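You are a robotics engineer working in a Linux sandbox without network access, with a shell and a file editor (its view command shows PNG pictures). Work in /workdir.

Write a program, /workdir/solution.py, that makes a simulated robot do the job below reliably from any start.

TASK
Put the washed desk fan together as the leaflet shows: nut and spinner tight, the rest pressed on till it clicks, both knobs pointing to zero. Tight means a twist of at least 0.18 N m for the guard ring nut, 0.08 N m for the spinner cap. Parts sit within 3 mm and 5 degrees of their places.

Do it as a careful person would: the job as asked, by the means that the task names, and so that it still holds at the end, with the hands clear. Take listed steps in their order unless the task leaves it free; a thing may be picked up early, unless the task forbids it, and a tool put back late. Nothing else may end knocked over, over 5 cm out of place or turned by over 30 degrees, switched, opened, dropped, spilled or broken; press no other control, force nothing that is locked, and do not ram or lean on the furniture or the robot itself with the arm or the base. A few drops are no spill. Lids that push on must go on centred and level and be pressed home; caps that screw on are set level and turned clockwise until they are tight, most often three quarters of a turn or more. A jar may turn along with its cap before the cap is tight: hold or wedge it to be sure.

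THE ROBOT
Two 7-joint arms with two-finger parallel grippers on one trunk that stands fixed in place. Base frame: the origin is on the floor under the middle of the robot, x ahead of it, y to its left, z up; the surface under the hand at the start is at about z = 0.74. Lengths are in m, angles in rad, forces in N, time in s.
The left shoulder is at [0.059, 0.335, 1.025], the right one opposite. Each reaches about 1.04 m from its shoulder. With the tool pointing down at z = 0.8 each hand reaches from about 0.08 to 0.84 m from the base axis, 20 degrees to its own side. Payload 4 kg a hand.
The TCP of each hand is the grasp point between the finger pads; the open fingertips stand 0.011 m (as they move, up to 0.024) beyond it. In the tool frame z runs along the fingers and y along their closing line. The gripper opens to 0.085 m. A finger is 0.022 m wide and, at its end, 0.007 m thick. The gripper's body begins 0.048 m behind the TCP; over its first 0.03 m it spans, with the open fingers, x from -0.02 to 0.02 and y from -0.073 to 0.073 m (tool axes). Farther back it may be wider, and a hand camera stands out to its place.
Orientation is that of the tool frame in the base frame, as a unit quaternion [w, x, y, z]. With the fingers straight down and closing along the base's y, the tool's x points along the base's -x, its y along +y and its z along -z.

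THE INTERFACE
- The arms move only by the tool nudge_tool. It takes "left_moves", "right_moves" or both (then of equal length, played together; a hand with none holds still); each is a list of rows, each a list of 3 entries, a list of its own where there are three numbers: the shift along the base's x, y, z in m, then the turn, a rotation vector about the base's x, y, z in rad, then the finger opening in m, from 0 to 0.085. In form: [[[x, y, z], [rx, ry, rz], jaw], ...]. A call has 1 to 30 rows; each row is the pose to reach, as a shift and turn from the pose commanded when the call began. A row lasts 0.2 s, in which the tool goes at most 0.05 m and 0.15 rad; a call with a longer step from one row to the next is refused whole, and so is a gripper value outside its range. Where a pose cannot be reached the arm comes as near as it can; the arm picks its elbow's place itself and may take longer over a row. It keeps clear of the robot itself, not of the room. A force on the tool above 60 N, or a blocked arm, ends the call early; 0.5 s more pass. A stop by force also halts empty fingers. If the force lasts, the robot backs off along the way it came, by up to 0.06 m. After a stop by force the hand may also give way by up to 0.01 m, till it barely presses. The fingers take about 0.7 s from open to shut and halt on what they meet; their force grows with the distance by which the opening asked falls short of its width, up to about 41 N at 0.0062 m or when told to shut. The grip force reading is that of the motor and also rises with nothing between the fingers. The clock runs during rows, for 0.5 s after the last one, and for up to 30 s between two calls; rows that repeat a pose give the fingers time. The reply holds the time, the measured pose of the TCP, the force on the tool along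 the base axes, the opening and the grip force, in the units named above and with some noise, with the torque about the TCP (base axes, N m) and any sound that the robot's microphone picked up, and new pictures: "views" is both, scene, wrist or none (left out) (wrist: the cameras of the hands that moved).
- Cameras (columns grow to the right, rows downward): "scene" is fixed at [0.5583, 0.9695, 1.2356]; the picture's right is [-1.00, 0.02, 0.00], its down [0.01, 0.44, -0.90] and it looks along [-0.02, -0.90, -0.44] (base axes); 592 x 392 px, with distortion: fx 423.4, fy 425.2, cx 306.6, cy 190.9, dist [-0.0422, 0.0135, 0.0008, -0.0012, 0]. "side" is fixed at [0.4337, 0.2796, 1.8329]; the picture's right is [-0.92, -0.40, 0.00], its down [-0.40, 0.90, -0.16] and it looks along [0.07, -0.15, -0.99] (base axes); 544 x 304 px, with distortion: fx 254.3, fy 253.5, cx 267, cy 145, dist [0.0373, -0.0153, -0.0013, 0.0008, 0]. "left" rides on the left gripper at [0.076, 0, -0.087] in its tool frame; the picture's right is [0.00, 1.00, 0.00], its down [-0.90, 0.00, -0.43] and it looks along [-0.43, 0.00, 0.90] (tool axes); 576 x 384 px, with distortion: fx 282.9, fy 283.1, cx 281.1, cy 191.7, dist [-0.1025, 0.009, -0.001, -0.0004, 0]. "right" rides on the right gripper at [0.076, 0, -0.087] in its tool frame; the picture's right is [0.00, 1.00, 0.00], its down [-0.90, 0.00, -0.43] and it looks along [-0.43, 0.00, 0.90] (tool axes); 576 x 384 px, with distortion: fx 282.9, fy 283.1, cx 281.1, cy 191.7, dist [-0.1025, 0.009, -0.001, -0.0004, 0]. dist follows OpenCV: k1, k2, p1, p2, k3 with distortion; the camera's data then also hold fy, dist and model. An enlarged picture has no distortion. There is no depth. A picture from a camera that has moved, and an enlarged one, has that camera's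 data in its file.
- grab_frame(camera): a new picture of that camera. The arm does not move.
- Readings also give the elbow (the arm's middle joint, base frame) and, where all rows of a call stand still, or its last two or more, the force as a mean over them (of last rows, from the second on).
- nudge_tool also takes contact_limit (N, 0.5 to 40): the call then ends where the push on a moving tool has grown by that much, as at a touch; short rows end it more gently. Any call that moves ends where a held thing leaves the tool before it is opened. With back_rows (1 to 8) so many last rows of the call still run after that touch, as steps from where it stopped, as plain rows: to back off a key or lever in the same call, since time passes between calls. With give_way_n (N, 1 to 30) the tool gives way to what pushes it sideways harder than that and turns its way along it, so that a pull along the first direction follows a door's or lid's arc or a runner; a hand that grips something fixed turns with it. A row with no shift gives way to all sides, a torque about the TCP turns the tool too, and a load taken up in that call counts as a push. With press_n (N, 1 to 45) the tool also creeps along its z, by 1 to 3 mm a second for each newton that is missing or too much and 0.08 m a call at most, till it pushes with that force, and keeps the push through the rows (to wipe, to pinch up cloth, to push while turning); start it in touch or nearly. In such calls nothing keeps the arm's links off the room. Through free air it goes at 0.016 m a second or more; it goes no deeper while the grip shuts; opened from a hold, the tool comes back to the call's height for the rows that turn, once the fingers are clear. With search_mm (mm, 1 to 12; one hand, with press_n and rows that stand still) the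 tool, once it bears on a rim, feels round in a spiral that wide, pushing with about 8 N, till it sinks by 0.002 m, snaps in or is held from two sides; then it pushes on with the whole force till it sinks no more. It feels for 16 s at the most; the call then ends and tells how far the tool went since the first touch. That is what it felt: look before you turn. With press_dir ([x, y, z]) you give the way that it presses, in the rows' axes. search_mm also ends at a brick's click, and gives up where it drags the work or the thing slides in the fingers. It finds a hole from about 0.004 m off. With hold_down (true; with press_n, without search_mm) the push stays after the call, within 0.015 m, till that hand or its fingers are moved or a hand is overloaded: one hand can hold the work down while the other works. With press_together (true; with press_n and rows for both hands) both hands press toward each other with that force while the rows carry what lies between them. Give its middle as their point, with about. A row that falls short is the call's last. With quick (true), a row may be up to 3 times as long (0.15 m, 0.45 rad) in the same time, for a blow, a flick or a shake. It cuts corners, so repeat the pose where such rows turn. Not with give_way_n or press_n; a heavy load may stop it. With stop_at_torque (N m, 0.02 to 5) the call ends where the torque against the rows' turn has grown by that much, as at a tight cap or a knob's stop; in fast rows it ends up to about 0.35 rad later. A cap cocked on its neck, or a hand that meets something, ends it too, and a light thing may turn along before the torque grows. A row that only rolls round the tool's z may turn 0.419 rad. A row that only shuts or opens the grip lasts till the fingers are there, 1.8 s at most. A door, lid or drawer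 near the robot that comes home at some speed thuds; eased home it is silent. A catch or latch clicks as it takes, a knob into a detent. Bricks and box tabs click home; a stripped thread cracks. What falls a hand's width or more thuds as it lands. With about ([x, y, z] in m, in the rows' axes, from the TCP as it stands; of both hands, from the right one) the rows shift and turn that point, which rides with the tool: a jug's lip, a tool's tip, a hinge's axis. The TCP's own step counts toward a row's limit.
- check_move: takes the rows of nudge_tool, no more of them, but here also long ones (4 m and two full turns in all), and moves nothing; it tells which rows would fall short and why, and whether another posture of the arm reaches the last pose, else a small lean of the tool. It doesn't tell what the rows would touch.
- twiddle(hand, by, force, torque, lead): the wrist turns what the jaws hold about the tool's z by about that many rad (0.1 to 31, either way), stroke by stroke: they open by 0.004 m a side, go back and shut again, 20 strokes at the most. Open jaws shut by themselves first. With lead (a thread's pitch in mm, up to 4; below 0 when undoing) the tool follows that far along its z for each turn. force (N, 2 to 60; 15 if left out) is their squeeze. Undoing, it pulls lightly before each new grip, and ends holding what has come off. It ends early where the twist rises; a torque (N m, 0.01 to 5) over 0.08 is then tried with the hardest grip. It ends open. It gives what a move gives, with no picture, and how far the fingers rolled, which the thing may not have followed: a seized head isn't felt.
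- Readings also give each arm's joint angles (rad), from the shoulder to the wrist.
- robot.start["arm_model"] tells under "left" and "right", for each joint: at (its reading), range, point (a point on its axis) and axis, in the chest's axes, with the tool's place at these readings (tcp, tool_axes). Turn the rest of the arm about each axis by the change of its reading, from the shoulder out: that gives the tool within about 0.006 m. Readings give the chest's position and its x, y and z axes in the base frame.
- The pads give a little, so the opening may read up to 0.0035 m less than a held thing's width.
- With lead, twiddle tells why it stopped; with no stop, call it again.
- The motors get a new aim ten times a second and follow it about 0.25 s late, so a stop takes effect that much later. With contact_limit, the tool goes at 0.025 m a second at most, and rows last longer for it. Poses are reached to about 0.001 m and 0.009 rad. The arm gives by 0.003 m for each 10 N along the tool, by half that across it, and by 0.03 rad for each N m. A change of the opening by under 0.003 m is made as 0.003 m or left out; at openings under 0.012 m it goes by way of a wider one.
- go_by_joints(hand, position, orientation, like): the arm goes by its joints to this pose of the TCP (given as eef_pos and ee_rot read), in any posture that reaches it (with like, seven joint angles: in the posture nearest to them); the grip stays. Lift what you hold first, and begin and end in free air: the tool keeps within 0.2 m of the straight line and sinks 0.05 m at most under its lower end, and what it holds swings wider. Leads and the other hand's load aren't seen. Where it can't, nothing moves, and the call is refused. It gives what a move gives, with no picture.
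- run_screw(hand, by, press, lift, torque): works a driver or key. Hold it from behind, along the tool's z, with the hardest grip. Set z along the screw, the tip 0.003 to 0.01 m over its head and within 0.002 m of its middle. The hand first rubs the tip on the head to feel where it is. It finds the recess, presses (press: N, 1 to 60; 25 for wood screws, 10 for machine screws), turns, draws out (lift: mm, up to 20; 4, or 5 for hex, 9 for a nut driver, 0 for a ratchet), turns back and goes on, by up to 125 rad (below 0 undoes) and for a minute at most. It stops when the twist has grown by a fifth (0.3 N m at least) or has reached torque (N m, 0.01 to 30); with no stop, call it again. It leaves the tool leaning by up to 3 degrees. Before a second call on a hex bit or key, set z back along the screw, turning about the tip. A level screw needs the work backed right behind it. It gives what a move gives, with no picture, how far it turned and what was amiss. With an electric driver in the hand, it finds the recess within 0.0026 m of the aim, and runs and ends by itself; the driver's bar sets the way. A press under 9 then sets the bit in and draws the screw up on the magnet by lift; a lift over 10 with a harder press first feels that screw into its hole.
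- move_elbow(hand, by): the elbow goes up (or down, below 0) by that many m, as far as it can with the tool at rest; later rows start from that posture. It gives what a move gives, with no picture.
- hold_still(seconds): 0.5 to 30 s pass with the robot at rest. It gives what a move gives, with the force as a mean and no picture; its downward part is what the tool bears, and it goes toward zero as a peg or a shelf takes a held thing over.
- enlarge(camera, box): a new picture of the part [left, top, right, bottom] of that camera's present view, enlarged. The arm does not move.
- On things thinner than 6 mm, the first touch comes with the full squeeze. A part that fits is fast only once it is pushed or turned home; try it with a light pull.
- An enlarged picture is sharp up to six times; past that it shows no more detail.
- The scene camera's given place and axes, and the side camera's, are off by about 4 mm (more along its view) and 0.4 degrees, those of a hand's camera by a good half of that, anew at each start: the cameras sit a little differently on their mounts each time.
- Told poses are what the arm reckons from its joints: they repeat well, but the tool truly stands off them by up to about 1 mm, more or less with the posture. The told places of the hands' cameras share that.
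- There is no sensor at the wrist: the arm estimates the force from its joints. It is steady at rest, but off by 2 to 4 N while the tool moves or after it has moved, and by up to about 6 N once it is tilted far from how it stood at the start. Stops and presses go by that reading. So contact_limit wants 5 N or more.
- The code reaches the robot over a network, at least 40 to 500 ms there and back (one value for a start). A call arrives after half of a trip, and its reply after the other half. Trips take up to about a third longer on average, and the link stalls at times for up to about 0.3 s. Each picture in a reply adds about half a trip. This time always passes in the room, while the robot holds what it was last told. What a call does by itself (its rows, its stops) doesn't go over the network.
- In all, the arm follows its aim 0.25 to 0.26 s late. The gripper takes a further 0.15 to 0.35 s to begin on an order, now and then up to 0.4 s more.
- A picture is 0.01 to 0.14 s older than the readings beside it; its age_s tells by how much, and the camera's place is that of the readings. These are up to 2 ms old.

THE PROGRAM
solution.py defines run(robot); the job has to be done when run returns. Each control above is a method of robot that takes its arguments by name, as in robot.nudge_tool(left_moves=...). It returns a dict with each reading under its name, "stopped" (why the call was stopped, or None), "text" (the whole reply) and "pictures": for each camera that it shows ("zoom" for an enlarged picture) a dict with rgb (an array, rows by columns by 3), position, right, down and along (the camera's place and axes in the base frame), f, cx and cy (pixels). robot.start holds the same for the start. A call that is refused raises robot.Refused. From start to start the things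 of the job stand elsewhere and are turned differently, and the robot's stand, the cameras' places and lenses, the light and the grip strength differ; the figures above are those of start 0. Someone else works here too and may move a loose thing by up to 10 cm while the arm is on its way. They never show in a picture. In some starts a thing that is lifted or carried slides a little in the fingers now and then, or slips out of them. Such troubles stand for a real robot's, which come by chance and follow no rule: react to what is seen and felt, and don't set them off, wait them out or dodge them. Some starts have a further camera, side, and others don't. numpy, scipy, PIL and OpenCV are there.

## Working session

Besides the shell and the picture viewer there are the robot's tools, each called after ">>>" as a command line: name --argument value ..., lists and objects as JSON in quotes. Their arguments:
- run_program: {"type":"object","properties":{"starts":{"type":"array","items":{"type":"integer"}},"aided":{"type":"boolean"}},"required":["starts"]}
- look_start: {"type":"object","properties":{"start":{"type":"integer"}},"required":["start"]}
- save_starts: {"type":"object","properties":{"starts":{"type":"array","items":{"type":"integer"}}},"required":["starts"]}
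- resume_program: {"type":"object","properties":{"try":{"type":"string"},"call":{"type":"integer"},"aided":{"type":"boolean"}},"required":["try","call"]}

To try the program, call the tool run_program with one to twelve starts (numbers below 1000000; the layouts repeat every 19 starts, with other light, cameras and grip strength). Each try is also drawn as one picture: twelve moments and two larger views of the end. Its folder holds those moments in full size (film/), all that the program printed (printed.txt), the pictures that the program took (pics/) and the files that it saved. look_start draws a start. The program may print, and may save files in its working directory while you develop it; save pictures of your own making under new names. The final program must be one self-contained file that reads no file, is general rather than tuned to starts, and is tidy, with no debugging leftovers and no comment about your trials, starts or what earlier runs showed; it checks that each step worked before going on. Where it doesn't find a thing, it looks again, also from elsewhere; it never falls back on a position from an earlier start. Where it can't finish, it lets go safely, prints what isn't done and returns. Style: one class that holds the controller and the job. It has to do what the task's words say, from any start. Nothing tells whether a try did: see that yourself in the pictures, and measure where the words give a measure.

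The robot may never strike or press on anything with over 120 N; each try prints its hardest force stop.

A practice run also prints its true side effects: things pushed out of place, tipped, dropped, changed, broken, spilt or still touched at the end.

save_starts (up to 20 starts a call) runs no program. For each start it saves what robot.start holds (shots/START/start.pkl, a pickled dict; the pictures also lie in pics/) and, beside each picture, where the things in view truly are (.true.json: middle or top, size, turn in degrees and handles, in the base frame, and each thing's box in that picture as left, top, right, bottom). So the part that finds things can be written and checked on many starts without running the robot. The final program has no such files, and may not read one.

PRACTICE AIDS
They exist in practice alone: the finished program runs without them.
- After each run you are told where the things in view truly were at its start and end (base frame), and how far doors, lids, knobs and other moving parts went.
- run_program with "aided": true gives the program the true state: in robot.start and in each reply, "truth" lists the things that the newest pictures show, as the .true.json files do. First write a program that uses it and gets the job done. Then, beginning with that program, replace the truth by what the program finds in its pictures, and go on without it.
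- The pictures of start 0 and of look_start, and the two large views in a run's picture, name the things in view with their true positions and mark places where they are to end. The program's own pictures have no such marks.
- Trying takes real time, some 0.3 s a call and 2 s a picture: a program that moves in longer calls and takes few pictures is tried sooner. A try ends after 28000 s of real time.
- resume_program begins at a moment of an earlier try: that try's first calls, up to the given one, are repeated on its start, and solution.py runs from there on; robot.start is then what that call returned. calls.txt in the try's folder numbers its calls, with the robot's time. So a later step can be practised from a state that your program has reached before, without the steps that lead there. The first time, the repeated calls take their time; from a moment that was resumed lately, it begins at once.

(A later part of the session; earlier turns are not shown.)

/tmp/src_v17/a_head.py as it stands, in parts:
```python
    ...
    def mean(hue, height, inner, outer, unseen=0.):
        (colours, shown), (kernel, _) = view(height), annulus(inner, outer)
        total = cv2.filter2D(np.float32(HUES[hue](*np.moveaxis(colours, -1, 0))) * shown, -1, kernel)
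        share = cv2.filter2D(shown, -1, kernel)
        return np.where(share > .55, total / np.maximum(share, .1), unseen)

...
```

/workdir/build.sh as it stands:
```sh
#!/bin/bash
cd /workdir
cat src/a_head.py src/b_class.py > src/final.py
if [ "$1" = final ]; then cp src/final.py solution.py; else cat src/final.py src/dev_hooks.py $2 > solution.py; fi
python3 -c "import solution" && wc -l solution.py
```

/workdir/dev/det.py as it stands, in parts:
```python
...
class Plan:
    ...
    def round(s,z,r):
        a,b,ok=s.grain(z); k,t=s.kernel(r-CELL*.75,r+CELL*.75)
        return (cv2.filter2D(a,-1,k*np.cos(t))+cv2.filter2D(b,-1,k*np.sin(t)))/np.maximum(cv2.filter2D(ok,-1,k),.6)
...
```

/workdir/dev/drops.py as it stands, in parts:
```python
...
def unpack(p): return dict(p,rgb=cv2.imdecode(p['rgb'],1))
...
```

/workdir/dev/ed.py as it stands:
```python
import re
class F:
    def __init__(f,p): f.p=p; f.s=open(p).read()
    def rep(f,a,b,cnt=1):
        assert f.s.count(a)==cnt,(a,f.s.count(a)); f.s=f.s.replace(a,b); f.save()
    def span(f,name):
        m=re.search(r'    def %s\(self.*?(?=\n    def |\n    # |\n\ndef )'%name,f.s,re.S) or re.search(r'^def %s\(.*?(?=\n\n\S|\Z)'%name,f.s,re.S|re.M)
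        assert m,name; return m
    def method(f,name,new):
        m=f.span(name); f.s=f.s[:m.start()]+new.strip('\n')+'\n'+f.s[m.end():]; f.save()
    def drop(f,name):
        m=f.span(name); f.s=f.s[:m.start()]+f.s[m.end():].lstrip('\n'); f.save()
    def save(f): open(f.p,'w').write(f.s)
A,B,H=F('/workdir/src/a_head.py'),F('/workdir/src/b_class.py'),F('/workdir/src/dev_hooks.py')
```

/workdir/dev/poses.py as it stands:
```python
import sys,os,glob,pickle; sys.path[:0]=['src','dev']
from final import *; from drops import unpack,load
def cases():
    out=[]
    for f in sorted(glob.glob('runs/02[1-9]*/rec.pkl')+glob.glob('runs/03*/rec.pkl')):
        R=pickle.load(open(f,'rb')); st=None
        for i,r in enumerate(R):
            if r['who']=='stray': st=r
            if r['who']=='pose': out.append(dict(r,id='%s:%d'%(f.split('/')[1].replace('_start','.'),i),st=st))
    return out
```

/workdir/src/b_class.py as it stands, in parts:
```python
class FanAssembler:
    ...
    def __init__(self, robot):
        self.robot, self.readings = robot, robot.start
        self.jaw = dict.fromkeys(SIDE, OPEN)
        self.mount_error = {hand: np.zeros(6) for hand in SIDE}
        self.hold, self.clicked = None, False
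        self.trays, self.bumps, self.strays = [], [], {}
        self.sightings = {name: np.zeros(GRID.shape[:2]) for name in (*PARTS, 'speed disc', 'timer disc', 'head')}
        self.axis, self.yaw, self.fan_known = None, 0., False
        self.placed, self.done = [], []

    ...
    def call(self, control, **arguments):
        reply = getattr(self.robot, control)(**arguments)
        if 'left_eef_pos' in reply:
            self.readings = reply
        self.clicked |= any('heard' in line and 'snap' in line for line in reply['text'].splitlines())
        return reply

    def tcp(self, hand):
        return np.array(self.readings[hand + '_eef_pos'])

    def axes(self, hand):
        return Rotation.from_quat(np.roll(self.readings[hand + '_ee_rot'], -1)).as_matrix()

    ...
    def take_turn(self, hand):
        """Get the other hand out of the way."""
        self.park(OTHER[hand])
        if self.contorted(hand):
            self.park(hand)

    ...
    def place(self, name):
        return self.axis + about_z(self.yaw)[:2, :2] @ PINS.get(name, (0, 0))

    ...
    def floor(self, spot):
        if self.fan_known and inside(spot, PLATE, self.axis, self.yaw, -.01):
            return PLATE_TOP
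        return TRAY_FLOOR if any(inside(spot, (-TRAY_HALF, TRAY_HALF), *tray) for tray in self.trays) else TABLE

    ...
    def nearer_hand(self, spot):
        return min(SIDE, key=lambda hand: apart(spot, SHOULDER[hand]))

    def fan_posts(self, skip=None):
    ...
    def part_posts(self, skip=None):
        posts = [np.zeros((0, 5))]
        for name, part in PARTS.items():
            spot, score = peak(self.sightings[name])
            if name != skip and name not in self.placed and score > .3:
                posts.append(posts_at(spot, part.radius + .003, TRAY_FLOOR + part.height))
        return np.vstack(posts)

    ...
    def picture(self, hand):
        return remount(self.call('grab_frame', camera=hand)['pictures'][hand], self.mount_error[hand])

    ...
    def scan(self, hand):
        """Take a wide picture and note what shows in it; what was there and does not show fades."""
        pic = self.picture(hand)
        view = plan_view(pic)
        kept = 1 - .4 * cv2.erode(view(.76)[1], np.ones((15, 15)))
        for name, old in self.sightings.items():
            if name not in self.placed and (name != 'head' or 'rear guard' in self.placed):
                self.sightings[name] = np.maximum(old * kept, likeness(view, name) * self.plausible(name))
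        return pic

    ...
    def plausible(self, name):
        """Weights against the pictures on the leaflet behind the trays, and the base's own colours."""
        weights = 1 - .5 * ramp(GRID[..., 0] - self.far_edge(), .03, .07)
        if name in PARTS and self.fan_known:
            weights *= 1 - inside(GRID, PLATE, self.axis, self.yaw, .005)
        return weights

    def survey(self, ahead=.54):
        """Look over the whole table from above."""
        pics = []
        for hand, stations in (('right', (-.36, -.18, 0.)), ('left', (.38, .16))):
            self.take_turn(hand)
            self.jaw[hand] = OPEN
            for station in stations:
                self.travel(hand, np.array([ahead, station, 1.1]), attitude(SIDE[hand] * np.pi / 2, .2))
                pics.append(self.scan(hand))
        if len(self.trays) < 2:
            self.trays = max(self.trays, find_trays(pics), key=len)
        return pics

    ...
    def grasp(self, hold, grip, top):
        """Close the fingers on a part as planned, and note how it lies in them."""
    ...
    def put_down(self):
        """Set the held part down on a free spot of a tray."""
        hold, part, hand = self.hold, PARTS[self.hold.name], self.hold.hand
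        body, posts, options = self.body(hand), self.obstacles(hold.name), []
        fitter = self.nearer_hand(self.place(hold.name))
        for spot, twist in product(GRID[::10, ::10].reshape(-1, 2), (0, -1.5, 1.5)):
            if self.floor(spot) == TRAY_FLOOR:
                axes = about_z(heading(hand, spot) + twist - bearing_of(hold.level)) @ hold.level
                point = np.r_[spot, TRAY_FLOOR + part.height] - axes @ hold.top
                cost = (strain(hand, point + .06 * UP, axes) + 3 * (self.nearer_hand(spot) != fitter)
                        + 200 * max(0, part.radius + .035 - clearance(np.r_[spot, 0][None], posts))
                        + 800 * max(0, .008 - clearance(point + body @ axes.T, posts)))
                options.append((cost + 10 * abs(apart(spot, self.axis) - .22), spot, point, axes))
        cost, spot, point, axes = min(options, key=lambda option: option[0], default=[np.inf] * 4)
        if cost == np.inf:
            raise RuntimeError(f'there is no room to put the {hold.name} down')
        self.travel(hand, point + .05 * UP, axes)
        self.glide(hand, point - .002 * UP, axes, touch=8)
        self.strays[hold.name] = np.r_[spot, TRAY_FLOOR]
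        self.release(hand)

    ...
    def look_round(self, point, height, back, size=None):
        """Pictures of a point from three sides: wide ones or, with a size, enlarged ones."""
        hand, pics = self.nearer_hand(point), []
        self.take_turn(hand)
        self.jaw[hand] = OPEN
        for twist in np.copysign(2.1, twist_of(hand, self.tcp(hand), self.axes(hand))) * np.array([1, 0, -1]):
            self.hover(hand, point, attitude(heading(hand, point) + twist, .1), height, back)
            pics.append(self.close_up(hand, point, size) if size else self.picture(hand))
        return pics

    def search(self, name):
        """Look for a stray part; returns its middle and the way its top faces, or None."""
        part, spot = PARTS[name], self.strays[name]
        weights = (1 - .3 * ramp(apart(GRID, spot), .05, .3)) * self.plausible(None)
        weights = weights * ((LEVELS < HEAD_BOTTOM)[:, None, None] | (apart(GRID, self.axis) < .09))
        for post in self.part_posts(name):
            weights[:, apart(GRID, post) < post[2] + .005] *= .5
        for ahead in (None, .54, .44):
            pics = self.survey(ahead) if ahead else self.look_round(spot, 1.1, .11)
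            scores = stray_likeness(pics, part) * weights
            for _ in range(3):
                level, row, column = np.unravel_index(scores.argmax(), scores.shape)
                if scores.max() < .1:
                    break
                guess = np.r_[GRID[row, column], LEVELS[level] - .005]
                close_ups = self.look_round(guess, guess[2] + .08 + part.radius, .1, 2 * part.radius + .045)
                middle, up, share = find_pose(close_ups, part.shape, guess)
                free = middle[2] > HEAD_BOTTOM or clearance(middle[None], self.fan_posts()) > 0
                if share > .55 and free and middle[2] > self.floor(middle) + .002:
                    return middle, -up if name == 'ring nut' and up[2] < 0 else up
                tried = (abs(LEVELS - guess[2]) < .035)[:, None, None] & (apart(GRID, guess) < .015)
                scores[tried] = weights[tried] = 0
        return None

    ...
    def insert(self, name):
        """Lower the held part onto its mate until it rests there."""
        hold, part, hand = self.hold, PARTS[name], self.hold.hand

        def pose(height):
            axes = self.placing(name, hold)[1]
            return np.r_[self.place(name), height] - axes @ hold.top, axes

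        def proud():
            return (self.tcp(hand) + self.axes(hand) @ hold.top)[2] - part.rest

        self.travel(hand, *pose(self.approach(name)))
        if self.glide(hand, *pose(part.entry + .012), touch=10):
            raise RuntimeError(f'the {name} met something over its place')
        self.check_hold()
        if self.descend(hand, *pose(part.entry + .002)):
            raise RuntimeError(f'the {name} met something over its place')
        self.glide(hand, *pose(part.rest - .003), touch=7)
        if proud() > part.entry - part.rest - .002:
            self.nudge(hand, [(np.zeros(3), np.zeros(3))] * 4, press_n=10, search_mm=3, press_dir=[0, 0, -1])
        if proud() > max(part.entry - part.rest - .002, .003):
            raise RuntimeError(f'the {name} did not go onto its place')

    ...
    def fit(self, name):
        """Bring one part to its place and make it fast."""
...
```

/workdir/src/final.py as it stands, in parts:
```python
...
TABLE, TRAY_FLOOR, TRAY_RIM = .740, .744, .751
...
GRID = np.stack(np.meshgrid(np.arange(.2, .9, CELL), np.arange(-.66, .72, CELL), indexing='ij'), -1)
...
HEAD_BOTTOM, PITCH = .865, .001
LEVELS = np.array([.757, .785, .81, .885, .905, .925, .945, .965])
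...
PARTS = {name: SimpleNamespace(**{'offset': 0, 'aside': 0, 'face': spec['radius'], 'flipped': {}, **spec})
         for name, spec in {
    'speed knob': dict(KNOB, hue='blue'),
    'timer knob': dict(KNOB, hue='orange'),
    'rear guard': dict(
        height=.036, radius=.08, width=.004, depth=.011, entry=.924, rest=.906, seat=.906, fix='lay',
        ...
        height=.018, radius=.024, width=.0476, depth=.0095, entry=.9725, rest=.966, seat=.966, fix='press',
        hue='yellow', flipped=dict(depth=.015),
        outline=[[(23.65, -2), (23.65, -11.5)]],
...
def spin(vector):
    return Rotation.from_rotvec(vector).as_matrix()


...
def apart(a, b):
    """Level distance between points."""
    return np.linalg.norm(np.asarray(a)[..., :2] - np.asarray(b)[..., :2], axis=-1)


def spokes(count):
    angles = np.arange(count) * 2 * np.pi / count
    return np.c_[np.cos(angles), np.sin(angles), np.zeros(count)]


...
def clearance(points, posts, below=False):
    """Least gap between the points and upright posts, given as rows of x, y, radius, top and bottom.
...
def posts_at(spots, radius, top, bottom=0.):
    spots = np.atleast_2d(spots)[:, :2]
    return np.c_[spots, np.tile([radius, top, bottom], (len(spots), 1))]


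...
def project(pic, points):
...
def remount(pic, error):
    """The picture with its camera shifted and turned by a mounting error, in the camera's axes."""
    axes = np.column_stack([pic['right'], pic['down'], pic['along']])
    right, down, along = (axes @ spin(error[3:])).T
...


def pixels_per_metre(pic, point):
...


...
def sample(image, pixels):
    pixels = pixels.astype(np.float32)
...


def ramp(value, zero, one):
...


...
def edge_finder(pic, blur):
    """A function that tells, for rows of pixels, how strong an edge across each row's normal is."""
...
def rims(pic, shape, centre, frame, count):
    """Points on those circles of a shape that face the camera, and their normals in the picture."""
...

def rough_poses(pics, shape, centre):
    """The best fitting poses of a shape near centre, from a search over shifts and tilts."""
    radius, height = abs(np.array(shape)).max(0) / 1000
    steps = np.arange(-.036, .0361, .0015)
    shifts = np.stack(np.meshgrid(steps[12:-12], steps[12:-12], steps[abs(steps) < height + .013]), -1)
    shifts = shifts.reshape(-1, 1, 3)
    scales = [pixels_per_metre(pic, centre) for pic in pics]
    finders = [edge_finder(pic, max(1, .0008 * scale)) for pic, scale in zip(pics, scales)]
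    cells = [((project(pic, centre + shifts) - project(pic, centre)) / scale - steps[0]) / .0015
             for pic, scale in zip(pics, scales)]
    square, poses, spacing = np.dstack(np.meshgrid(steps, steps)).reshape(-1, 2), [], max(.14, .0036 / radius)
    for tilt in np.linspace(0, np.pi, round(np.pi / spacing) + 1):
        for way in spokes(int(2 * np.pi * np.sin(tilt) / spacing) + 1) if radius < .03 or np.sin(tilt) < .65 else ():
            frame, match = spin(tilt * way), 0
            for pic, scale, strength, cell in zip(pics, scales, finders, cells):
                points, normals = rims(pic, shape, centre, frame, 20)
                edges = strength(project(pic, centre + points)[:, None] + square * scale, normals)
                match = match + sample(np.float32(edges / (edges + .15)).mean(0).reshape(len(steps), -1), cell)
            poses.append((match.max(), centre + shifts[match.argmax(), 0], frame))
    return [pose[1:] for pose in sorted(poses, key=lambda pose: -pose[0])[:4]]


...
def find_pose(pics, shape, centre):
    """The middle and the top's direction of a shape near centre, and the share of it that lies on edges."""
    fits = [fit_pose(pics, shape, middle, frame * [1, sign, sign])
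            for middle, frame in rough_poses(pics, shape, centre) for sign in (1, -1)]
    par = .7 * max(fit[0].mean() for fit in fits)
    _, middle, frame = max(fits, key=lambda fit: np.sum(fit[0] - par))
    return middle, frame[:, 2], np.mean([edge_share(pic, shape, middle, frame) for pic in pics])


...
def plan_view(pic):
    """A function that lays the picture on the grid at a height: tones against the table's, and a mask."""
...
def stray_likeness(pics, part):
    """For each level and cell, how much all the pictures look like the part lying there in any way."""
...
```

```bash
cd /workdir && cat > /tmp/e.py <<'EOF'
import sys; sys.path.insert(0,'dev')
from ed import *
A.rep("hue='yellow', flipped","hue='yellow', aside=.1, flipped")
A.method('rough_poses','''
def underside(shape, up):
    """How far a shape reaches below its middle when its top faces this way."""
    radius, height = np.array(shape).T / 1000
    return max(radius * np.hypot(*up[:2]) - height * up[2])


def rough_poses(pics, shape, centre):
    """The best fitting poses of a shape near centre, from a search over shifts and tilts."""
    radius, height = abs(np.array(shape)).max(0) / 1000
    steps = np.arange(-.036, .0361, .0015)
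    shifts = np.stack(np.meshgrid(steps[12:-12], steps[12:-12], steps[abs(steps) < height + .013]), -1)
    shifts = shifts.reshape(-1, 1, 3)
    scales = [pixels_per_metre(pic, centre) for pic in pics]
    finders = [edge_finder(pic, max(1, .0008 * scale)) for pic, scale in zip(pics, scales)]
    cells = [((project(pic, centre + shifts) - project(pic, centre)) / scale - steps[0]) / .0015
             for pic, scale in zip(pics, scales)]
    square, poses, spacing = np.dstack(np.meshgrid(steps, steps)).reshape(-1, 2), [], max(.15, .0036 / radius)
    for tilt in np.linspace(0, np.pi, round(np.pi / spacing) + 1):
        for way in spokes(int(2 * np.pi * np.sin(tilt) / spacing) + 1):
            frame, match = spin(tilt * way), 0
            for pic, scale, strength, cell in zip(pics, scales, finders, cells):
                points, normals = rims(pic, shape, centre, frame, 20)
                edges = strength(project(pic, centre + points)[:, None] + square * scale, normals)
                match = match + sample(np.float32(edges / (edges + .15)).mean(0).reshape(len(steps), -1), cell)
            match *= centre[2] + shifts[..., 2] - underside(shape, frame[:, 2]) > TABLE - .004
            poses.append((match.max(), centre + shifts[match.argmax(), 0], frame))
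    return [pose[1:] for pose in sorted(poses, key=lambda pose: -pose[0])[:4]]
''')
A.rep("""    par = .7 * max(fit[0].mean() for fit in fits)
    _, middle, frame = max(fits, key=lambda fit: np.sum(fit[0] - par))
""","""    par = .7 * max(fit[0].mean() for fit in fits)
    _, middle, frame = max(fits, key=lambda fit: (
        fit[1][2] - underside(shape, fit[2][:, 2]) > TABLE - .006, np.sum(fit[0] - par)))
""")
B.rep("guess = np.r_[GRID[row, column], LEVELS[level] - .005]","guess = np.r_[GRID[row, column], max(LEVELS[level] - .005, TABLE + .8 * part.height)]")
B.rep("if size else self.picture(hand))","if size else self.scan(hand))")
B.rep("""        pic = self.picture(hand)
        view = plan_view(pic)
""","""        pic = remount(self.call('grab_frame', camera=hand)['pictures'][hand], self.mount_error[hand])
        view = plan_view(pic)
""")
B.drop('picture')
B.rep("""press_dir=[0, 0, -1])
""","""press_dir=[0, 0, -1])
            self.axis = self.axis + (self.tcp(hand) + self.axes(hand) @ hold.top)[:2] - self.place(name)
""")
B.rep("""        self.take_turn(hand)
        self.grasp(hold, grip, top)
""","""        self.take_turn(hand)
        self.grasp(hold, grip, top)
        self.uneven.append(posts_at(middle, part.radius, TABLE))
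""")
B.rep("self.trays, self.bumps, self.strays = [], [], {}","self.trays, self.bumps, self.uneven, self.strays = [], [], [], {}")
B.rep("""        fitter = self.nearer_hand(self.place(hold.name))
""","""        fitter, taken = self.nearer_hand(self.place(hold.name)), np.vstack([posts, *self.uneven])
""")
B.rep("clearance(np.r_[spot, 0][None], posts))","clearance(np.r_[spot, 0][None], taken))")
EOF
python3 /tmp/e.py; ./build.sh; grep -n "def put_down" -A22 src/b_class.py; cat > /tmp/t.py <<'EOF'
import sys,time; sys.path.insert(0,'dev')
from poses import *
for r in cases():
    if r['id'] in('023.15:41','023.15:45','023.14:82','023.14:83','022.1:47','022.1:66','022.1:110','022.2:70','023.7:74','022.5:106'):
        g=r['centre'].copy(); g[2]=max(g[2],TABLE+.8*PARTS[r['nm']].height)
        t0=time.time(); c,up,sh=find_pose([unpack(p) for p in r['pics']],PARTS[r['nm']].shape,g); t=r['t']
        print(r['id'],r['nm'],np.round((c-t['centre'])*1e3),'tilt %.0f'%np.degrees(np.arccos(up[2])),t['tilt'],'sh %.2f %.1fs'%(sh,time.time()-t0))
EOF
python3 /tmp/t.py
```

```text
1523 solution.py
480:    def put_down(self):
481-        """Set the held part down on a free spot of a tray."""
482-        hold, part, hand = self.hold, PARTS[self.hold.name], self.hold.hand
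483-        body, posts, options = self.body(hand), self.obstacles(hold.name), []
484-        fitter, taken = self.nearer_hand(self.place(hold.name)), np.vstack([posts, *self.uneven])
485-        for spot, twist in product(GRID[::10, ::10].reshape(-1, 2), (0, -1.5, 1.5)):
486-            if self.floor(spot) == TRAY_FLOOR:
487-                axes = about_z(heading(hand, spot) + twist - bearing_of(hold.level)) @ hold.level
488-                point = np.r_[spot, TRAY_FLOOR + part.height] - axes @ hold.top
489-                cost = (strain(hand, point + .06 * UP, axes) + 3 * (self.nearer_hand(spot) != fitter)
490-                        + 200 * max(0, part.radius + .035 - clearance(np.r_[spot, 0][None], taken))
491-                        + 800 * max(0, .008 - clearance(point + body @ axes.T, posts)))
492-                options.append((cost + 10 * abs(apart(spot, self.axis) - .22), spot, point, axes))
493-        cost, spot, point, axes = min(options, key=lambda option: option[0], default=[np.inf] * 4)
494-        if cost == np.inf:
495-            raise RuntimeError(f'there is no room to put the {hold.name} down')
496-        self.travel(hand, point + .05 * UP, axes)
497-        self.glide(hand, point - .002 * UP, axes, touch=8)
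498-        self.strays[hold.name] = np.r_[spot, TRAY_FLOOR]
499-        self.release(hand)
500-
501-    def shift_base(self):
502-        """Move the bare base to where both arms can work over it, if it does not stand so."""
022.1:47 rear guard [ 0. -1.  0.] tilt 7 7 sh 0.96 31.7s
022.1:66 rotor [-0. -0.  0.] tilt 6 7 sh 0.76 28.6s
022.1:110 front guard [ 0.  1. -0.] tilt 180 180 sh 1.00 28.6s
022.2:70 front guard [-0. -0. -1.] tilt 0 0 sh 0.95 27.6s
022.5:106 hub cover [ 1. -0.  1.] tilt 91 90 sh 0.65 16.4s
023.14:82 rotor [ 39.  -4. -16.] tilt 97 51 sh 0.56 26.8s
023.14:83 rotor [-0. -0.  1.] tilt 51 51 sh 0.76 26.4s
023.15:41 rear guard [ 0. -0. -0.] tilt 29 29 sh 0.90 31.0s
023.15:45 rear guard [ 0.  0. -0.] tilt 23 23 sh 0.89 29.3s
023.7:74 rotor [-0. -0.  1.] tilt 21 20 sh 0.76 26.3s
```

```bash
cd /workdir && cat > /tmp/e.py <<'EOF'
import sys; sys.path.insert(0,'dev')
from ed import *
B.method('search','''
    def examine(self, name, guess):
        """Fit a part's shape near a point; returns how well it fits, its middle and the way its top faces."""
        part = PARTS[name]
        pics = self.look_round(guess, guess[2] + .08 + part.radius, .1, 2 * part.radius + .045)
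        middle, up, share = find_pose(pics, part.shape, guess)
        in_base = middle[2] < HEAD_BOTTOM and clearance(middle[None], self.fan_posts()) < 0
        if in_base or middle[2] < self.floor(middle) + .002:
            share = 0
        return share, middle, -up if name == 'ring nut' and up[2] < 0 else up

    def search(self, name):
        """Look for a stray part; returns its middle and the way its top faces, or None."""
        part, spot = PARTS[name], self.strays[name]
        weights = (1 - .3 * ramp(apart(GRID, spot), .05, .3)) * self.plausible(None)
        weights = weights * ((LEVELS < HEAD_BOTTOM)[:, None, None] | (apart(GRID, self.axis) < .09))
        for post in self.part_posts(name):
            weights[:, apart(GRID, post) < post[2] + .005] *= .5
        for ahead in (None, .54, .44):
            pics = self.survey(ahead) if ahead else self.look_round(spot, 1.1, .11)
            scores, best = stray_likeness(pics, part) * weights, (0,)
            for _ in range(3):
                if scores.max() < .1 or best[0] > .68:
                    break
                level, row, column = np.unravel_index(scores.argmax(), scores.shape)
                guess = np.r_[GRID[row, column], max(LEVELS[level] - .005, TABLE + .8 * part.height)]
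                best = max(best, self.examine(name, guess), key=lambda fit: fit[0])
                tried = (abs(LEVELS - LEVELS[level]) < .035)[:, None, None] & (apart(GRID, guess) < .015)
                scores[tried] = weights[tried] = 0
            if best[0] > .54:
                return best[1:]
        return None
''')
EOF
python3 /tmp/e.py; ./build.sh
```

```text
1531 solution.py
```

>>> run_program --starts '[31,32,33,34,35,36,37,38,39,40]'

```text
start 31: the program ran to its end; ended at 1155 s after 493 calls; force stops 0; side effects: none; picture: runs/024_start31/film.png
truly, at the start (base frame, m): desk fan base middle [0.581, 0.07, 0.835], turned -108.0 degrees; rear fan guard middle [0.585, 0.363, 0.762], turned 180.0 degrees; fan rotor middle [0.445, -0.151, 0.758], turned -170.0 degrees; speed knob middle [0.418, 0.224, 0.752], turned -104.0 degrees; timer knob middle [0.471, 0.254, 0.752], turned 147.0 degrees; guard ring nut middle [0.638, 0.229, 0.751], turned -87.0 degrees; spinner cap middle [0.395, -0.262, 0.752], turned -100.0 degrees; front fan guard middle [0.57, -0.253, 0.771], turned -100.0 degrees; hub cover middle [0.385, 0.313, 0.753], turned 144.0 degrees; fan drying tray middle [0.522, 0.33, 0.745], turned -90.0 degrees; fan drying tray middle [0.515, -0.212, 0.745], turned -100.0 degrees; green toddler t-shirt middle [0.55, 0.619, 0.762], its own corners (two of the hem, then the upper outer ends) [[0.595, 0.563, 0.756], [0.564, 0.566, 0.741], [0.579, 0.623, 0.741], [0.446, 0.566, 0.741]], the middle of its top edge [0.534, 0.654, 0.744], 23% lying open
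truly, at the end (base frame, m): desk fan base middle [0.584, 0.069, 0.835], turned -111.0 degrees; rear fan guard middle [0.611, 0.059, 0.888], turned 149.0 degrees; fan rotor middle [0.612, 0.059, 0.906], turned -156.0 degrees; speed knob middle [0.538, 0.13, 0.779], turned -110.0 degrees; timer knob middle [0.51, 0.055, 0.779], turned -111.0 degrees; guard ring nut middle [0.612, 0.059, 0.88], turned -162.0 degrees; spinner cap middle [0.612, 0.059, 0.928], turned -88.0 degrees; front fan guard middle [0.611, 0.059, 0.928], turned -71.0 degrees; hub cover middle [0.611, 0.059, 0.957], turned 116.0 degrees; fan drying tray middle [0.522, 0.33, 0.745], turned -90.0 degrees; green toddler t-shirt middle [0.55, 0.619, 0.762], its own corners (two of the hem, then the upper outer ends) [[0.595, 0.563, 0.756], [0.564, 0.566, 0.741], [0.579, 0.623, 0.741], [0.446, 0.566, 0.741]], the middle of its top edge [0.534, 0.654, 0.744], 23% lying open; fan drying tray middle [0.515, -0.212, 0.745], turned -100.0 degrees
Trouble: the fingers did not close on the spinner.
The fan is assembled.

start 32: the program ran to its end; ended at 1240 s after 515 calls; force stops 0; side effects: none; picture: runs/024_start32/film.png
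truly, at the start (base frame, m): desk fan base middle [0.658, -0.016, 0.835], turned -90.0 degrees; rear fan guard middle [0.675, 0.326, 0.762], turned -33.0 degrees; fan rotor middle [0.537, -0.263, 0.758], turned -151.0 degrees; speed knob middle [0.51, 0.371, 0.752], turned -114.0 degrees; timer knob middle [0.577, 0.179, 0.752], turned -111.0 degrees; guard ring nut middle [0.622, 0.118, 0.747], turned 95.0 degrees; spinner cap middle [0.507, -0.405, 0.752], turned 156.0 degrees; front fan guard middle [0.689, -0.319, 0.771], turned -81.0 degrees; hub cover middle [0.507, 0.21, 0.753], turned -90.0 degrees; fan drying tray middle [0.624, -0.298, 0.745], turned -81.0 degrees; fan drying tray middle [0.622, 0.28, 0.745], turned -90.0 degrees
truly, at the end (base frame, m): desk fan base middle [0.594, -0.028, 0.835], turned -91.0 degrees; rear fan guard middle [0.623, -0.03, 0.888], turned -92.0 degrees; fan rotor middle [0.624, -0.029, 0.906], turned -136.0 degrees; speed knob middle [0.531, 0.013, 0.779], turned -91.0 degrees; timer knob middle [0.529, -0.067, 0.779], turned -92.0 degrees; guard ring nut middle [0.624, -0.029, 0.88], turned -28.0 degrees; spinner cap middle [0.624, -0.029, 0.928], turned 174.0 degrees; front fan guard middle [0.623, -0.03, 0.928], turned -52.0 degrees; hub cover middle [0.623, -0.03, 0.957], turned -105.0 degrees; green toddler t-shirt middle [0.65, 0.569, 0.762], its own corners (two of the hem, then the upper outer ends) [[0.695, 0.513, 0.756], [0.664, 0.516, 0.741], [0.678, 0.573, 0.741], [0.546, 0.516, 0.741]], the middle of its top edge [0.634, 0.604, 0.744], 23% lying open; fan drying tray middle [0.623, -0.298, 0.745], turned -81.0 degrees; fan drying tray middle [0.622, 0.28, 0.745], turned -90.0 degrees
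Trouble: the right hand was stopped: stopped in row 7 (right hand): the held thing left the tool; the commanded pose is now the measured one.
The fan is assembled.

start 33: the program ran to its end; ended at 944 s after 463 calls; force stops 0; side effects: none; picture: runs/024_start33/film.png
truly, at the start (base frame, m): desk fan base middle [0.657, 0.071, 0.835], turned 87.0 degrees; rear fan guard middle [0.688, 0.421, 0.762], turned 178.0 degrees; fan rotor middle [0.552, -0.127, 0.758], turned -170.0 degrees; speed knob middle [0.512, 0.468, 0.752], turned 128.0 degrees; timer knob middle [0.558, 0.222, 0.748], turned 95.0 degrees; guard ring nut middle [0.552, 0.356, 0.751], turned 95.0 degrees; spinner cap middle [0.533, -0.269, 0.752], turned -178.0 degrees; front fan guard middle [0.677, -0.229, 0.771], turned -100.0 degrees; hub cover middle [0.488, 0.288, 0.753], turned 8.0 degrees; fan drying tray middle [0.622, -0.188, 0.745], turned -100.0 degrees; fan drying tray middle [0.624, 0.39, 0.745], turned -92.0 degrees
truly, at the end (base frame, m): desk fan base middle [0.615, 0.07, 0.835], turned 86.0 degrees; rear fan guard middle [0.586, 0.071, 0.888], turned 150.0 degrees; fan rotor middle [0.585, 0.072, 0.906], turned -156.0 degrees; speed knob middle [0.676, 0.025, 0.779], turned 85.0 degrees; timer knob middle [0.682, 0.105, 0.779], turned 86.0 degrees; guard ring nut middle [0.585, 0.072, 0.88], turned 59.0 degrees; spinner cap middle [0.585, 0.072, 0.928], turned -168.0 degrees; front fan guard middle [0.586, 0.071, 0.928], turned -69.0 degrees; hub cover middle [0.586, 0.071, 0.957], turned -6.0 degrees; fan drying tray middle [0.624, 0.39, 0.745], turned -92.0 degrees; green toddler t-shirt middle [0.65, 0.669, 0.762], its own corners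 (two of the hem, then the upper outer ends) [[0.695, 0.613, 0.756], [0.664, 0.616, 0.741], [0.679, 0.673, 0.741], [0.546, 0.616, 0.741]], the middle of its top edge [0.634, 0.704, 0.744], 23% lying open
truly, parts that move: red gift box right front ear turns from 90 (shut) to 0 (open) degrees: -0 at the start, -0 to -0 on the way, -0 at the end
The fan is assembled.

start 34: the program ran to its end; ended at 1122 s after 476 calls; force stops 0; side effects: none; picture: runs/024_start34/film.png
truly, at the start (base frame, m): desk fan base middle [0.711, 0.096, 0.835], turned 170.0 degrees; rear fan guard middle [0.689, 0.393, 0.762], turned -180.0 degrees; fan rotor middle [0.551, -0.124, 0.758], turned -163.0 degrees; speed knob middle [0.557, 0.46, 0.752], turned -102.0 degrees; timer knob middle [0.654, 0.253, 0.752], turned 154.0 degrees; guard ring nut middle [0.531, 0.362, 0.751], turned 26.0 degrees; spinner cap middle [0.516, -0.24, 0.752], turned -93.0 degrees; front fan guard middle [0.688, -0.209, 0.771], turned -93.0 degrees; hub cover middle [0.512, 0.289, 0.753], turned -90.0 degrees; fan drying tray middle [0.629, -0.175, 0.745], turned -93.0 degrees; fan drying tray middle [0.626, 0.359, 0.745], turned -90.0 degrees
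truly, at the end (base frame, m): desk fan base middle [0.633, 0.074, 0.835], turned 164.0 degrees; rear fan guard middle [0.625, 0.045, 0.888], turned 147.0 degrees; fan rotor middle [0.624, 0.045, 0.906], turned -148.0 degrees; speed knob middle [0.689, 0.124, 0.779], turned 168.0 degrees; timer knob middle [0.613, 0.146, 0.779], turned 163.0 degrees; guard ring nut middle [0.625, 0.045, 0.88], turned -22.0 degrees; spinner cap middle [0.625, 0.045, 0.928], turned -62.0 degrees; front fan guard middle [0.625, 0.045, 0.928], turned -64.0 degrees; hub cover middle [0.625, 0.045, 0.957], turned -118.0 degrees; fan drying tray middle [0.626, 0.359, 0.745], turned -90.0 degrees; green toddler t-shirt middle [0.65, 0.669, 0.762], its own corners (two of the hem, then the upper outer ends) [[0.695, 0.613, 0.756], [0.664, 0.616, 0.741], [0.679, 0.673, 0.741], [0.546, 0.616, 0.741]], the middle of its top edge [0.634, 0.704, 0.744], 23% lying open
The fan is assembled.

start 35: the program ran to its end; ended at 998 s after 489 calls; force stops 0; side effects: none; picture: runs/024_start35/film.png
truly, at the start (base frame, m): desk fan base middle [0.542, 0.13, 0.835], turned 91.0 degrees; rear fan guard middle [0.533, 0.472, 0.762], turned -176.0 degrees; fan rotor middle [0.379, -0.11, 0.758], turned -156.0 degrees; speed knob middle [0.338, 0.469, 0.752], turned -164.0 degrees; timer knob middle [0.507, 0.336, 0.752], turned 135.0 degrees; guard ring nut middle [0.487, 0.258, 0.747], turned -109.0 degrees; spinner cap middle [0.516, -0.065, 0.752], turned -35.0 degrees; front fan guard middle [0.525, -0.18, 0.771], turned -86.0 degrees; hub cover middle [0.362, 0.384, 0.753], turned 88.0 degrees; fan drying tray middle [0.472, 0.434, 0.745], turned -86.0 degrees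; desk fan leaflet middle [0.826, 0.238, 0.873], turned -109.0 degrees; fan drying tray middle [0.462, -0.153, 0.745], turned -86.0 degrees
truly, at the end (base frame, m): desk fan base middle [0.541, 0.13, 0.835], turned 90.0 degrees; rear fan guard middle [0.511, 0.129, 0.888], turned 140.0 degrees; fan rotor middle [0.512, 0.13, 0.906], turned -143.0 degrees; speed knob middle [0.605, 0.089, 0.779], turned 90.0 degrees; timer knob middle [0.606, 0.169, 0.779], turned 89.0 degrees; guard ring nut middle [0.511, 0.13, 0.88], turned 157.0 degrees; spinner cap middle [0.511, 0.13, 0.928], turned -59.0 degrees; front fan guard middle [0.511, 0.129, 0.928], turned -58.0 degrees; hub cover middle [0.511, 0.129, 0.957], turned 59.0 degrees; fan drying tray middle [0.472, 0.434, 0.745], turned -86.0 degrees; green toddler t-shirt middle [0.5, 0.719, 0.762], its own corners (two of the hem, then the upper outer ends) [[0.546, 0.663, 0.756], [0.514, 0.666, 0.741], [0.529, 0.723, 0.741], [0.396, 0.666, 0.741]], the middle of its top edge [0.484, 0.754, 0.744], 23% lying open
Trouble: the fingers met something beside the ring nut.
Trouble: the fingers met something beside the ring nut.
The fan is assembled.

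start 36: the program ran to its end; ended at 1191 s after 558 calls; force stops 0; side effects: none; picture: runs/024_start36/film.png
truly, at the start (base frame, m): desk fan base middle [0.607, -0.022, 0.835], turned -88.0 degrees; rear fan guard middle [0.636, 0.326, 0.762], turned 178.0 degrees; fan rotor middle [0.5, -0.257, 0.758], turned -166.0 degrees; speed knob middle [0.464, 0.384, 0.752], turned -166.0 degrees; timer knob middle [0.634, 0.125, 0.748], turned -166.0 degrees; guard ring nut middle [0.574, 0.204, 0.751], turned -89.0 degrees; spinner cap middle [0.449, -0.406, 0.752], turned -20.0 degrees; front fan guard middle [0.632, -0.351, 0.771], turned -96.0 degrees; hub cover middle [0.454, 0.318, 0.753], turned -98.0 degrees; fan drying tray middle [0.575, -0.314, 0.745], turned -96.0 degrees; fan drying tray middle [0.572, 0.296, 0.745], turned -92.0 degrees
truly, at the end (base frame, m): desk fan base middle [0.607, -0.022, 0.835], turned -89.0 degrees; rear fan guard middle [0.636, -0.021, 0.888], turned -180.0 degrees; fan rotor middle [0.637, -0.022, 0.906], turned -153.0 degrees; speed knob middle [0.542, 0.017, 0.779], turned -87.0 degrees; timer knob middle [0.544, -0.063, 0.779], turned -88.0 degrees; guard ring nut middle [0.637, -0.022, 0.88], turned -55.0 degrees; spinner cap middle [0.637, -0.022, 0.928], turned 98.0 degrees; front fan guard middle [0.636, -0.021, 0.928], turned -71.0 degrees; hub cover middle [0.636, -0.021, 0.957], turned -127.0 degrees; green toddler t-shirt middle [0.599, 0.57, 0.762], its own corners (two of the hem, then the upper outer ends) [[0.645, 0.514, 0.756], [0.613, 0.517, 0.741], [0.628, 0.573, 0.741], [0.496, 0.516, 0.741]], the middle of its top edge [0.584, 0.604, 0.744], 23% lying open; fan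 drying tray middle [0.575, -0.314, 0.745], turned -96.0 degrees; fan drying tray middle [0.572, 0.296, 0.745], turned -92.0 degrees
Trouble: the rear guard slipped out of the fingers.
Trouble: the fingers did not close on the rear guard.
The fan is assembled.

start 37: the program ran to its end; ended at 1184 s after 486 calls; force stops 0; side effects: none; picture: runs/024_start37/film.png
truly, at the start (base frame, m): desk fan base middle [0.7, 0.132, 0.835], turned -105.0 degrees; rear fan guard middle [0.685, 0.383, 0.762], turned 150.0 degrees; fan rotor middle [0.57, -0.117, 0.758], turned -172.0 degrees; speed knob middle [0.532, 0.455, 0.752], turned -65.0 degrees; timer knob middle [0.542, 0.219, 0.748], turned 170.0 degrees; guard ring nut middle [0.536, 0.395, 0.751], turned -98.0 degrees; spinner cap middle [0.49, -0.254, 0.752], turned 88.0 degrees; front fan guard middle [0.691, -0.224, 0.771], turned -102.0 degrees; hub cover middle [0.507, 0.31, 0.753], turned -90.0 degrees; fan drying tray middle [0.638, -0.181, 0.745], turned -102.0 degrees; fan drying tray middle [0.622, 0.38, 0.745], turned -90.0 degrees
truly, at the end (base frame, m): desk fan base middle [0.597, 0.059, 0.835], turned -108.0 degrees; rear fan guard middle [0.625, 0.049, 0.888], turned 116.0 degrees; fan rotor middle [0.626, 0.049, 0.906], turned -161.0 degrees; speed knob middle [0.549, 0.117, 0.779], turned -108.0 degrees; timer knob middle [0.524, 0.041, 0.779], turned -107.0 degrees; guard ring nut middle [0.626, 0.05, 0.88], turned -142.0 degrees; spinner cap middle [0.626, 0.05, 0.928], turned 59.0 degrees; front fan guard middle [0.625, 0.049, 0.928], turned -72.0 degrees; hub cover middle [0.625, 0.049, 0.957], turned -119.0 degrees; fan drying tray middle [0.622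, 0.38, 0.745], turned -90.0 degrees; green toddler t-shirt middle [0.649, 0.67, 0.762], its own corners (two of the hem, then the upper outer ends) [[0.695, 0.614, 0.756], [0.663, 0.617, 0.741], [0.678, 0.673, 0.741], [0.546, 0.616, 0.741]], the middle of its top edge [0.634, 0.704, 0.744], 23% lying open
The fan is assembled.

start 38: the program ran to its end; ended at 1182 s after 562 calls; force stops 0; side effects: none; picture: runs/024_start38/film.png
truly, at the start (base frame, m): desk fan base middle [0.715, 0.055, 0.835], turned 89.0 degrees; rear fan guard middle [0.686, 0.425, 0.762], turned 179.0 degrees; fan rotor middle [0.544, -0.148, 0.758], turned -164.0 degrees; speed knob middle [0.524, 0.495, 0.752], turned -175.0 degrees; timer knob middle [0.532, 0.399, 0.752], turned -126.0 degrees; guard ring nut middle [0.702, 0.297, 0.751], turned -143.0 degrees; spinner cap middle [0.548, -0.276, 0.752], turned -27.0 degrees; front fan guard middle [0.68, -0.236, 0.771], turned -94.0 degrees; hub cover middle [0.507, 0.324, 0.753], turned -91.0 degrees; fan drying tray middle [0.622, 0.393, 0.745], turned -91.0 degrees; fan drying tray middle [0.621, -0.201, 0.745], turned -94.0 degrees; green toddler t-shirt middle [0.65, 0.669, 0.762], its own corners (two of the hem, then the upper outer ends) [[0.695, 0.613, 0.756], [0.664, 0.616, 0.741], [0.679, 0.673, 0.741], [0.546, 0.616, 0.741]], the middle of its top edge [0.634, 0.704, 0.744], 23% lying open
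truly, at the end (base frame, m): desk fan base middle [0.614, 0.074, 0.835], turned 87.0 degrees; rear fan guard middle [0.584, 0.076, 0.888], turned 136.0 degrees; fan rotor middle [0.584, 0.076, 0.906], turned -149.0 degrees; speed knob middle [0.675, 0.03, 0.779], turned 87.0 degrees; timer knob middle [0.68, 0.11, 0.779], turned 87.0 degrees; guard ring nut middle [0.584, 0.076, 0.88], turned -111.0 degrees; spinner cap middle [0.584, 0.076, 0.928], turned 6.0 degrees; front fan guard middle [0.584, 0.076, 0.928], turned -66.0 degrees; hub cover middle [0.584, 0.076, 0.957], turned -119.0 degrees; fan drying tray middle [0.622, 0.393, 0.745], turned -91.0 degrees; green toddler t-shirt middle [0.65, 0.669, 0.762], its own corners (two of the hem, then the upper outer ends) [[0.695, 0.613, 0.756], [0.664, 0.616, 0.741], [0.679, 0.673, 0.741], [0.546, 0.616, 0.741]], the middle of its top edge [0.634, 0.704, 0.744], 23% lying open
Trouble: the fingers did not close on the speed knob.
Trouble: the rear guard slipped out of the fingers.
The fan is assembled.

start 39: the program ran to its end; ended at 954 s after 458 calls; force stops 0; side effects: none; picture: runs/024_start39/film.png
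truly, at the start (base frame, m): desk fan base middle [0.543, 0.161, 0.835], turned -168.0 degrees; rear fan guard middle [0.585, 0.463, 0.762], turned -180.0 degrees; fan rotor middle [0.443, -0.089, 0.758], turned -156.0 degrees; speed knob middle [0.467, 0.539, 0.752], turned -16.0 degrees; timer knob middle [0.425, 0.357, 0.752], turned -171.0 degrees; guard ring nut middle [0.553, 0.333, 0.751], turned -89.0 degrees; spinner cap middle [0.417, -0.229, 0.752], turned 51.0 degrees; front fan guard middle [0.589, -0.157, 0.771], turned -86.0 degrees; hub cover middle [0.389, 0.515, 0.753], turned 94.0 degrees; fan drying tray middle [0.522, 0.43, 0.745], turned -90.0 degrees; fan drying tray middle [0.526, -0.131, 0.745], turned -86.0 degrees; green toddler t-shirt middle [0.549, 0.72, 0.762], its own corners (two of the hem, then the upper outer ends) [[0.595, 0.664, 0.756], [0.563, 0.667, 0.741], [0.578, 0.723, 0.741], [0.446, 0.666, 0.741]], the middle of its top edge [0.534, 0.754, 0.744], 23% lying open; desk fan leaflet middle [0.865, 0.242, 0.873], turned -91.0 degrees
truly, at the end (base frame, m): desk fan base middle [0.543, 0.159, 0.835], turned -171.0 degrees; rear fan guard middle [0.548, 0.13, 0.888], turned 135.0 degrees; fan rotor middle [0.548, 0.13, 0.906], turned -142.0 degrees; speed knob middle [0.573, 0.229, 0.779], turned -171.0 degrees; timer knob middle [0.494, 0.216, 0.779], turned -171.0 degrees; guard ring nut middle [0.548, 0.13, 0.88], turned 164.0 degrees; spinner cap middle [0.548, 0.13, 0.928], turned 79.0 degrees; front fan guard middle [0.548, 0.13, 0.928], turned -57.0 degrees; hub cover middle [0.548, 0.13, 0.957], turned 30.0 degrees; fan drying tray middle [0.522, 0.43, 0.745], turned -90.0 degrees; green toddler t-shirt middle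 [0.549, 0.72, 0.762], its own corners (two of the hem, then the upper outer ends) [[0.595, 0.664, 0.756], [0.563, 0.667, 0.741], [0.578, 0.723, 0.741], [0.446, 0.666, 0.741]], the middle of its top edge [0.534, 0.754, 0.744], 23% lying open
The fan is assembled.

start 40: the program ran to its end; ended at 1266 s after 530 calls; force stops 0; side effects: none; picture: runs/024_start40/film.png
truly, at the start (base frame, m): desk fan base middle [0.725, 0.142, 0.835], turned -111.0 degrees; rear fan guard middle [0.735, 0.466, 0.762], turned -178.0 degrees; fan rotor middle [0.583, -0.118, 0.758], turned -160.0 degrees; speed knob middle [0.608, 0.498, 0.752], turned -80.0 degrees; timer knob middle [0.614, 0.35, 0.752], turned -11.0 degrees; guard ring nut middle [0.75, 0.332, 0.751], turned -60.0 degrees; spinner cap middle [0.552, -0.27, 0.752], turned 116.0 degrees; front fan guard middle [0.724, -0.198, 0.771], turned -90.0 degrees; hub cover middle [0.539, 0.321, 0.753], turned 97.0 degrees; fan drying tray middle [0.663, -0.167, 0.745], turned -90.0 degrees
truly, at the end (base frame, m): desk fan base middle [0.618, 0.087, 0.835], turned -118.0 degrees; rear fan guard middle [0.644, 0.072, 0.888], turned 163.0 degrees; fan rotor middle [0.644, 0.072, 0.906], turned -146.0 degrees; speed knob middle [0.58, 0.152, 0.779], turned -120.0 degrees; timer knob middle [0.542, 0.082, 0.779], turned -118.0 degrees; guard ring nut middle [0.644, 0.072, 0.88], turned -166.0 degrees; spinner cap middle [0.644, 0.072, 0.928], turned 75.0 degrees; front fan guard middle [0.644, 0.072, 0.928], turned -66.0 degrees; hub cover middle [0.644, 0.072, 0.957], turned 69.0 degrees; fan drying tray middle [0.673, 0.431, 0.745], turned -88.0 degrees
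Trouble: the rear guard does not lie in the fingers as it should.
The fan is assembled.
```

```bash
cd /workdir; f() { sed -E 's/ q \[[^]]*\]//; s/ +/ /g; s/\{.contact_limit.: ([0-9]+)\}/c\1/' | cut -c1-120; }; for s in 31 32 33 34 35 36 37 38 39 40; do echo -n "$s: "; grep 'pointer err' runs/024_start$s/log.txt | awk '{printf "%s ", $NF}'; grep -E ' axis .* yaw' runs/024_start$s/log.txt | awk '{print $NF}' | uniq | tr '\n' ' '; echo; done; awk '/> fit speed/,/> fit timer/' runs/024_start34/log.txt | f | grep -v '> ' | tail -42
```

```text
31: 0.5 0.4 0.6 0.3 0.4 0.4 -108.1 
32: -0.1 -0.1 -0.1 -0.2 -0.2 -0.2 -90.0 -90.1 -89.7 -89.8 
33: -0.0 0.0 -1.4 0.2 0.3 0.1 87.2 87.1 87.3 
34: 0.3 0.3 3.8 -0.2 -0.2 -0.3 169.5 169.6 169.5 
35: 0.1 0.1 0.0 0.0 0.1 -0.1 90.9 90.7 
36: -4.5 1.5 1.7 1.7 1.3 1.3 1.3 -88.6 -88.2 -88.1 
37: 0.1 0.2 -0.2 0.2 0.1 0.9 -104.7 -104.9 
38: 0.3 0.3 0.7 0.7 0.7 0.8 89.0 89.2 89.1 
39: -0.1 -0.1 -0.0 -0.2 -0.2 -0.4 -167.8 -167.6 
40: 2.6 -0.2 -0.3 -1.7 0.1 -0.1 0.4 -110.8 -110.9 -111.5 -111.6 
 218.9 #110 . left [0.5584 0.461 0.8221] F [0.4, 0.0, -0.6] Tz -0.1 gap 0.0275 
 218.9 #111 fit[23] check_hold speed knob [0.559 0.4598 0.8097] d [ 0.4 -0.5 -1.4] share 0.97
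 218.9 #111 hold [-0.0008 0. 0.011 ] lean 0.006
 221.4 #112 . left [0.558 0.4609 0.9251] F [0.1, 0.8, 0.2] Tz 0.04 gap 0.0275 
 225.1 #113 . left [0.6272 0.1106 0.9245] F [0.3, -0.3, -0.2] Tz 0.11 gap 0.0275 
 225.1 #114 fit[24] sight_place disc [0.6839 0.1316 0.7721] d [-0.4 -0.1 2.1] share 1.00
 225.1 #114 axis [0.6271 0.0455] yaw 169.5
 227.4 #115 . left [0.6844 0.132 0.9245] F [-0.4, 0.2, -0.3] Tz 0.08 gap 0.0275 
 229.2 #116 . left [0.6847 0.1326 0.8227] F [0.3, 0.5, 0.3] Tz 0.1 gap 0.0275 
 230.7 #117 . left [0.6843 0.1315 0.8197] F [-0.3, 0.4, 1.2] Tz 0.13 gap 0.0275 c10 
 230.7 #118 fit[25] check_hold speed knob [0.683 0.1313 0.8077] d [-0.6 0. -1. ] share 0.91
 230.7 #118 hold [-0.0008 0. 0.011 ] lean 0.006
 232.8 #119 . left [0.6847 0.1313 0.815 ] F [-0.3, 0.7, 0.0] Tz -0.13 gap 0.0275 c10 
 234.3 #120 . left [0.6846 0.1322 0.8116] F [-0.6, 0.7, 0.7] Tz 0.11 gap 0.0275 c10 
 235.8 #121 . left [0.6848 0.1319 0.8095] F [-1.0, 1.0, 0.5] Tz 0.04 gap 0.0275 c10 
 237.4 #122 . left [0.6843 0.1315 0.7998] F [0.4, 0.0, 1.9] Tz 0.04 gap 0.0275 c7 STOP stopped in row 2 (left hand): the
 237.4 #122 proud 1.8 off [-0.2 -0.3]
 238.9 #123 . left [0.6844 0.1315 0.7997] F [0.4, -0.1, 1.0] Tz 0.06 gap 0.04 
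 240.6 #124 . left [0.6842 0.1319 0.8401] F [-0.7, 1.0, 0.1] Tz -0.15 gap 0.04 
 242.8 #125 . left [0.6843 0.1321 0.9697] F [-0.2, -0.2, 0.6] Tz 0.08 gap 0.04 
 244.4 #126 . left [0.6334 0.0968 0.9701] F [0.1, 0.1, 0.8] Tz 0.09 gap 0.04 
 244.4 #127 fit[26] inspect setknob [0.684 0.1319 0.7894] d [0.2 0.3 2.4] share 1.00
 244.4 #127 pointer err 0.3
 246.6 #128 . left [0.6335 0.0969 0.9699] F [0.2, 0.1, 0.6] Tz 0.08 gap 0.0 
 246.6 #129 fit[27] inspect setknob [0.6839 0.1318 0.7892] d [0.2 0.3 2.2] share 1.00
 246.6 #129 pointer err 0.3
 248.8 #130 . left [0.6843 0.133 0.9697] F [-1.2, 0.0, -0.9] Tz -0.03 gap 0.0 
 256.3 #131 . left [0.684 0.1313 0.813 ] F [-0.8, 0.0, 1.0] Tz 0.0 gap 0.0 c8 STOP stopped in row 5 (left hand): the for
 258.0 #132 . left [0.6847 0.131 0.8129] F [-0.6, 0.3, 4.2] Tz -0.01 gap 0.0 
 259.6 #133 . left [0.6849 0.131 0.8129] F [-1.2, 0.2, 7.7] Tz 0.01 gap 0.0 
 261.3 #134 . left [0.685 0.131 0.8128] F [-1.5, 1.0, 11.5] Tz 0.0 gap 0.0 
 263.0 #135 . left [0.685 0.131 0.8128] F [-3.2, 1.4, 15.4] Tz 0.0 gap 0.0 
 264.7 #136 . left [0.6848 0.131 0.8127] F [-2.5, 1.0, 18.8] Tz 0.01 gap 0.0 
 266.3 #137 . left [0.6848 0.1311 0.8126] F [-3.1, 0.5, 22.5] Tz 0.0 gap 0.0 
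 268.0 #138 *** heard: snap
 268.0 #138 . left [0.6846 0.1312 0.8117] F [-2.9, 1.3, 25.8] Tz 0.02 gap 0.0 
 269.6 #139 . left [0.6841 0.131 0.8118] F [0.0, 0.3, 0.6] Tz 0.04 gap 0.0 
 271.3 #140 . left [0.6841 0.1308 0.8518] F [-0.1, 0.5, -0.9] Tz -0.21 gap 0.0 
 273.2 #141 . left [0.6845 0.1311 0.9597] F [-0.9, 1.9, 0.7] Tz -0.01 gap 0.0 
 274.9 #142 . left [0.6342 0.0975 0.9602] F [-1.3, 0.6, 0.3] Tz -0.07 gap 0.0 
 274.9 #143 fit[28] inspect setknob [0.6839 0.1317 0.7895] d [0.1 0.2 2.5] share 1.00
 274.9 #143 pointer err 3.8
```

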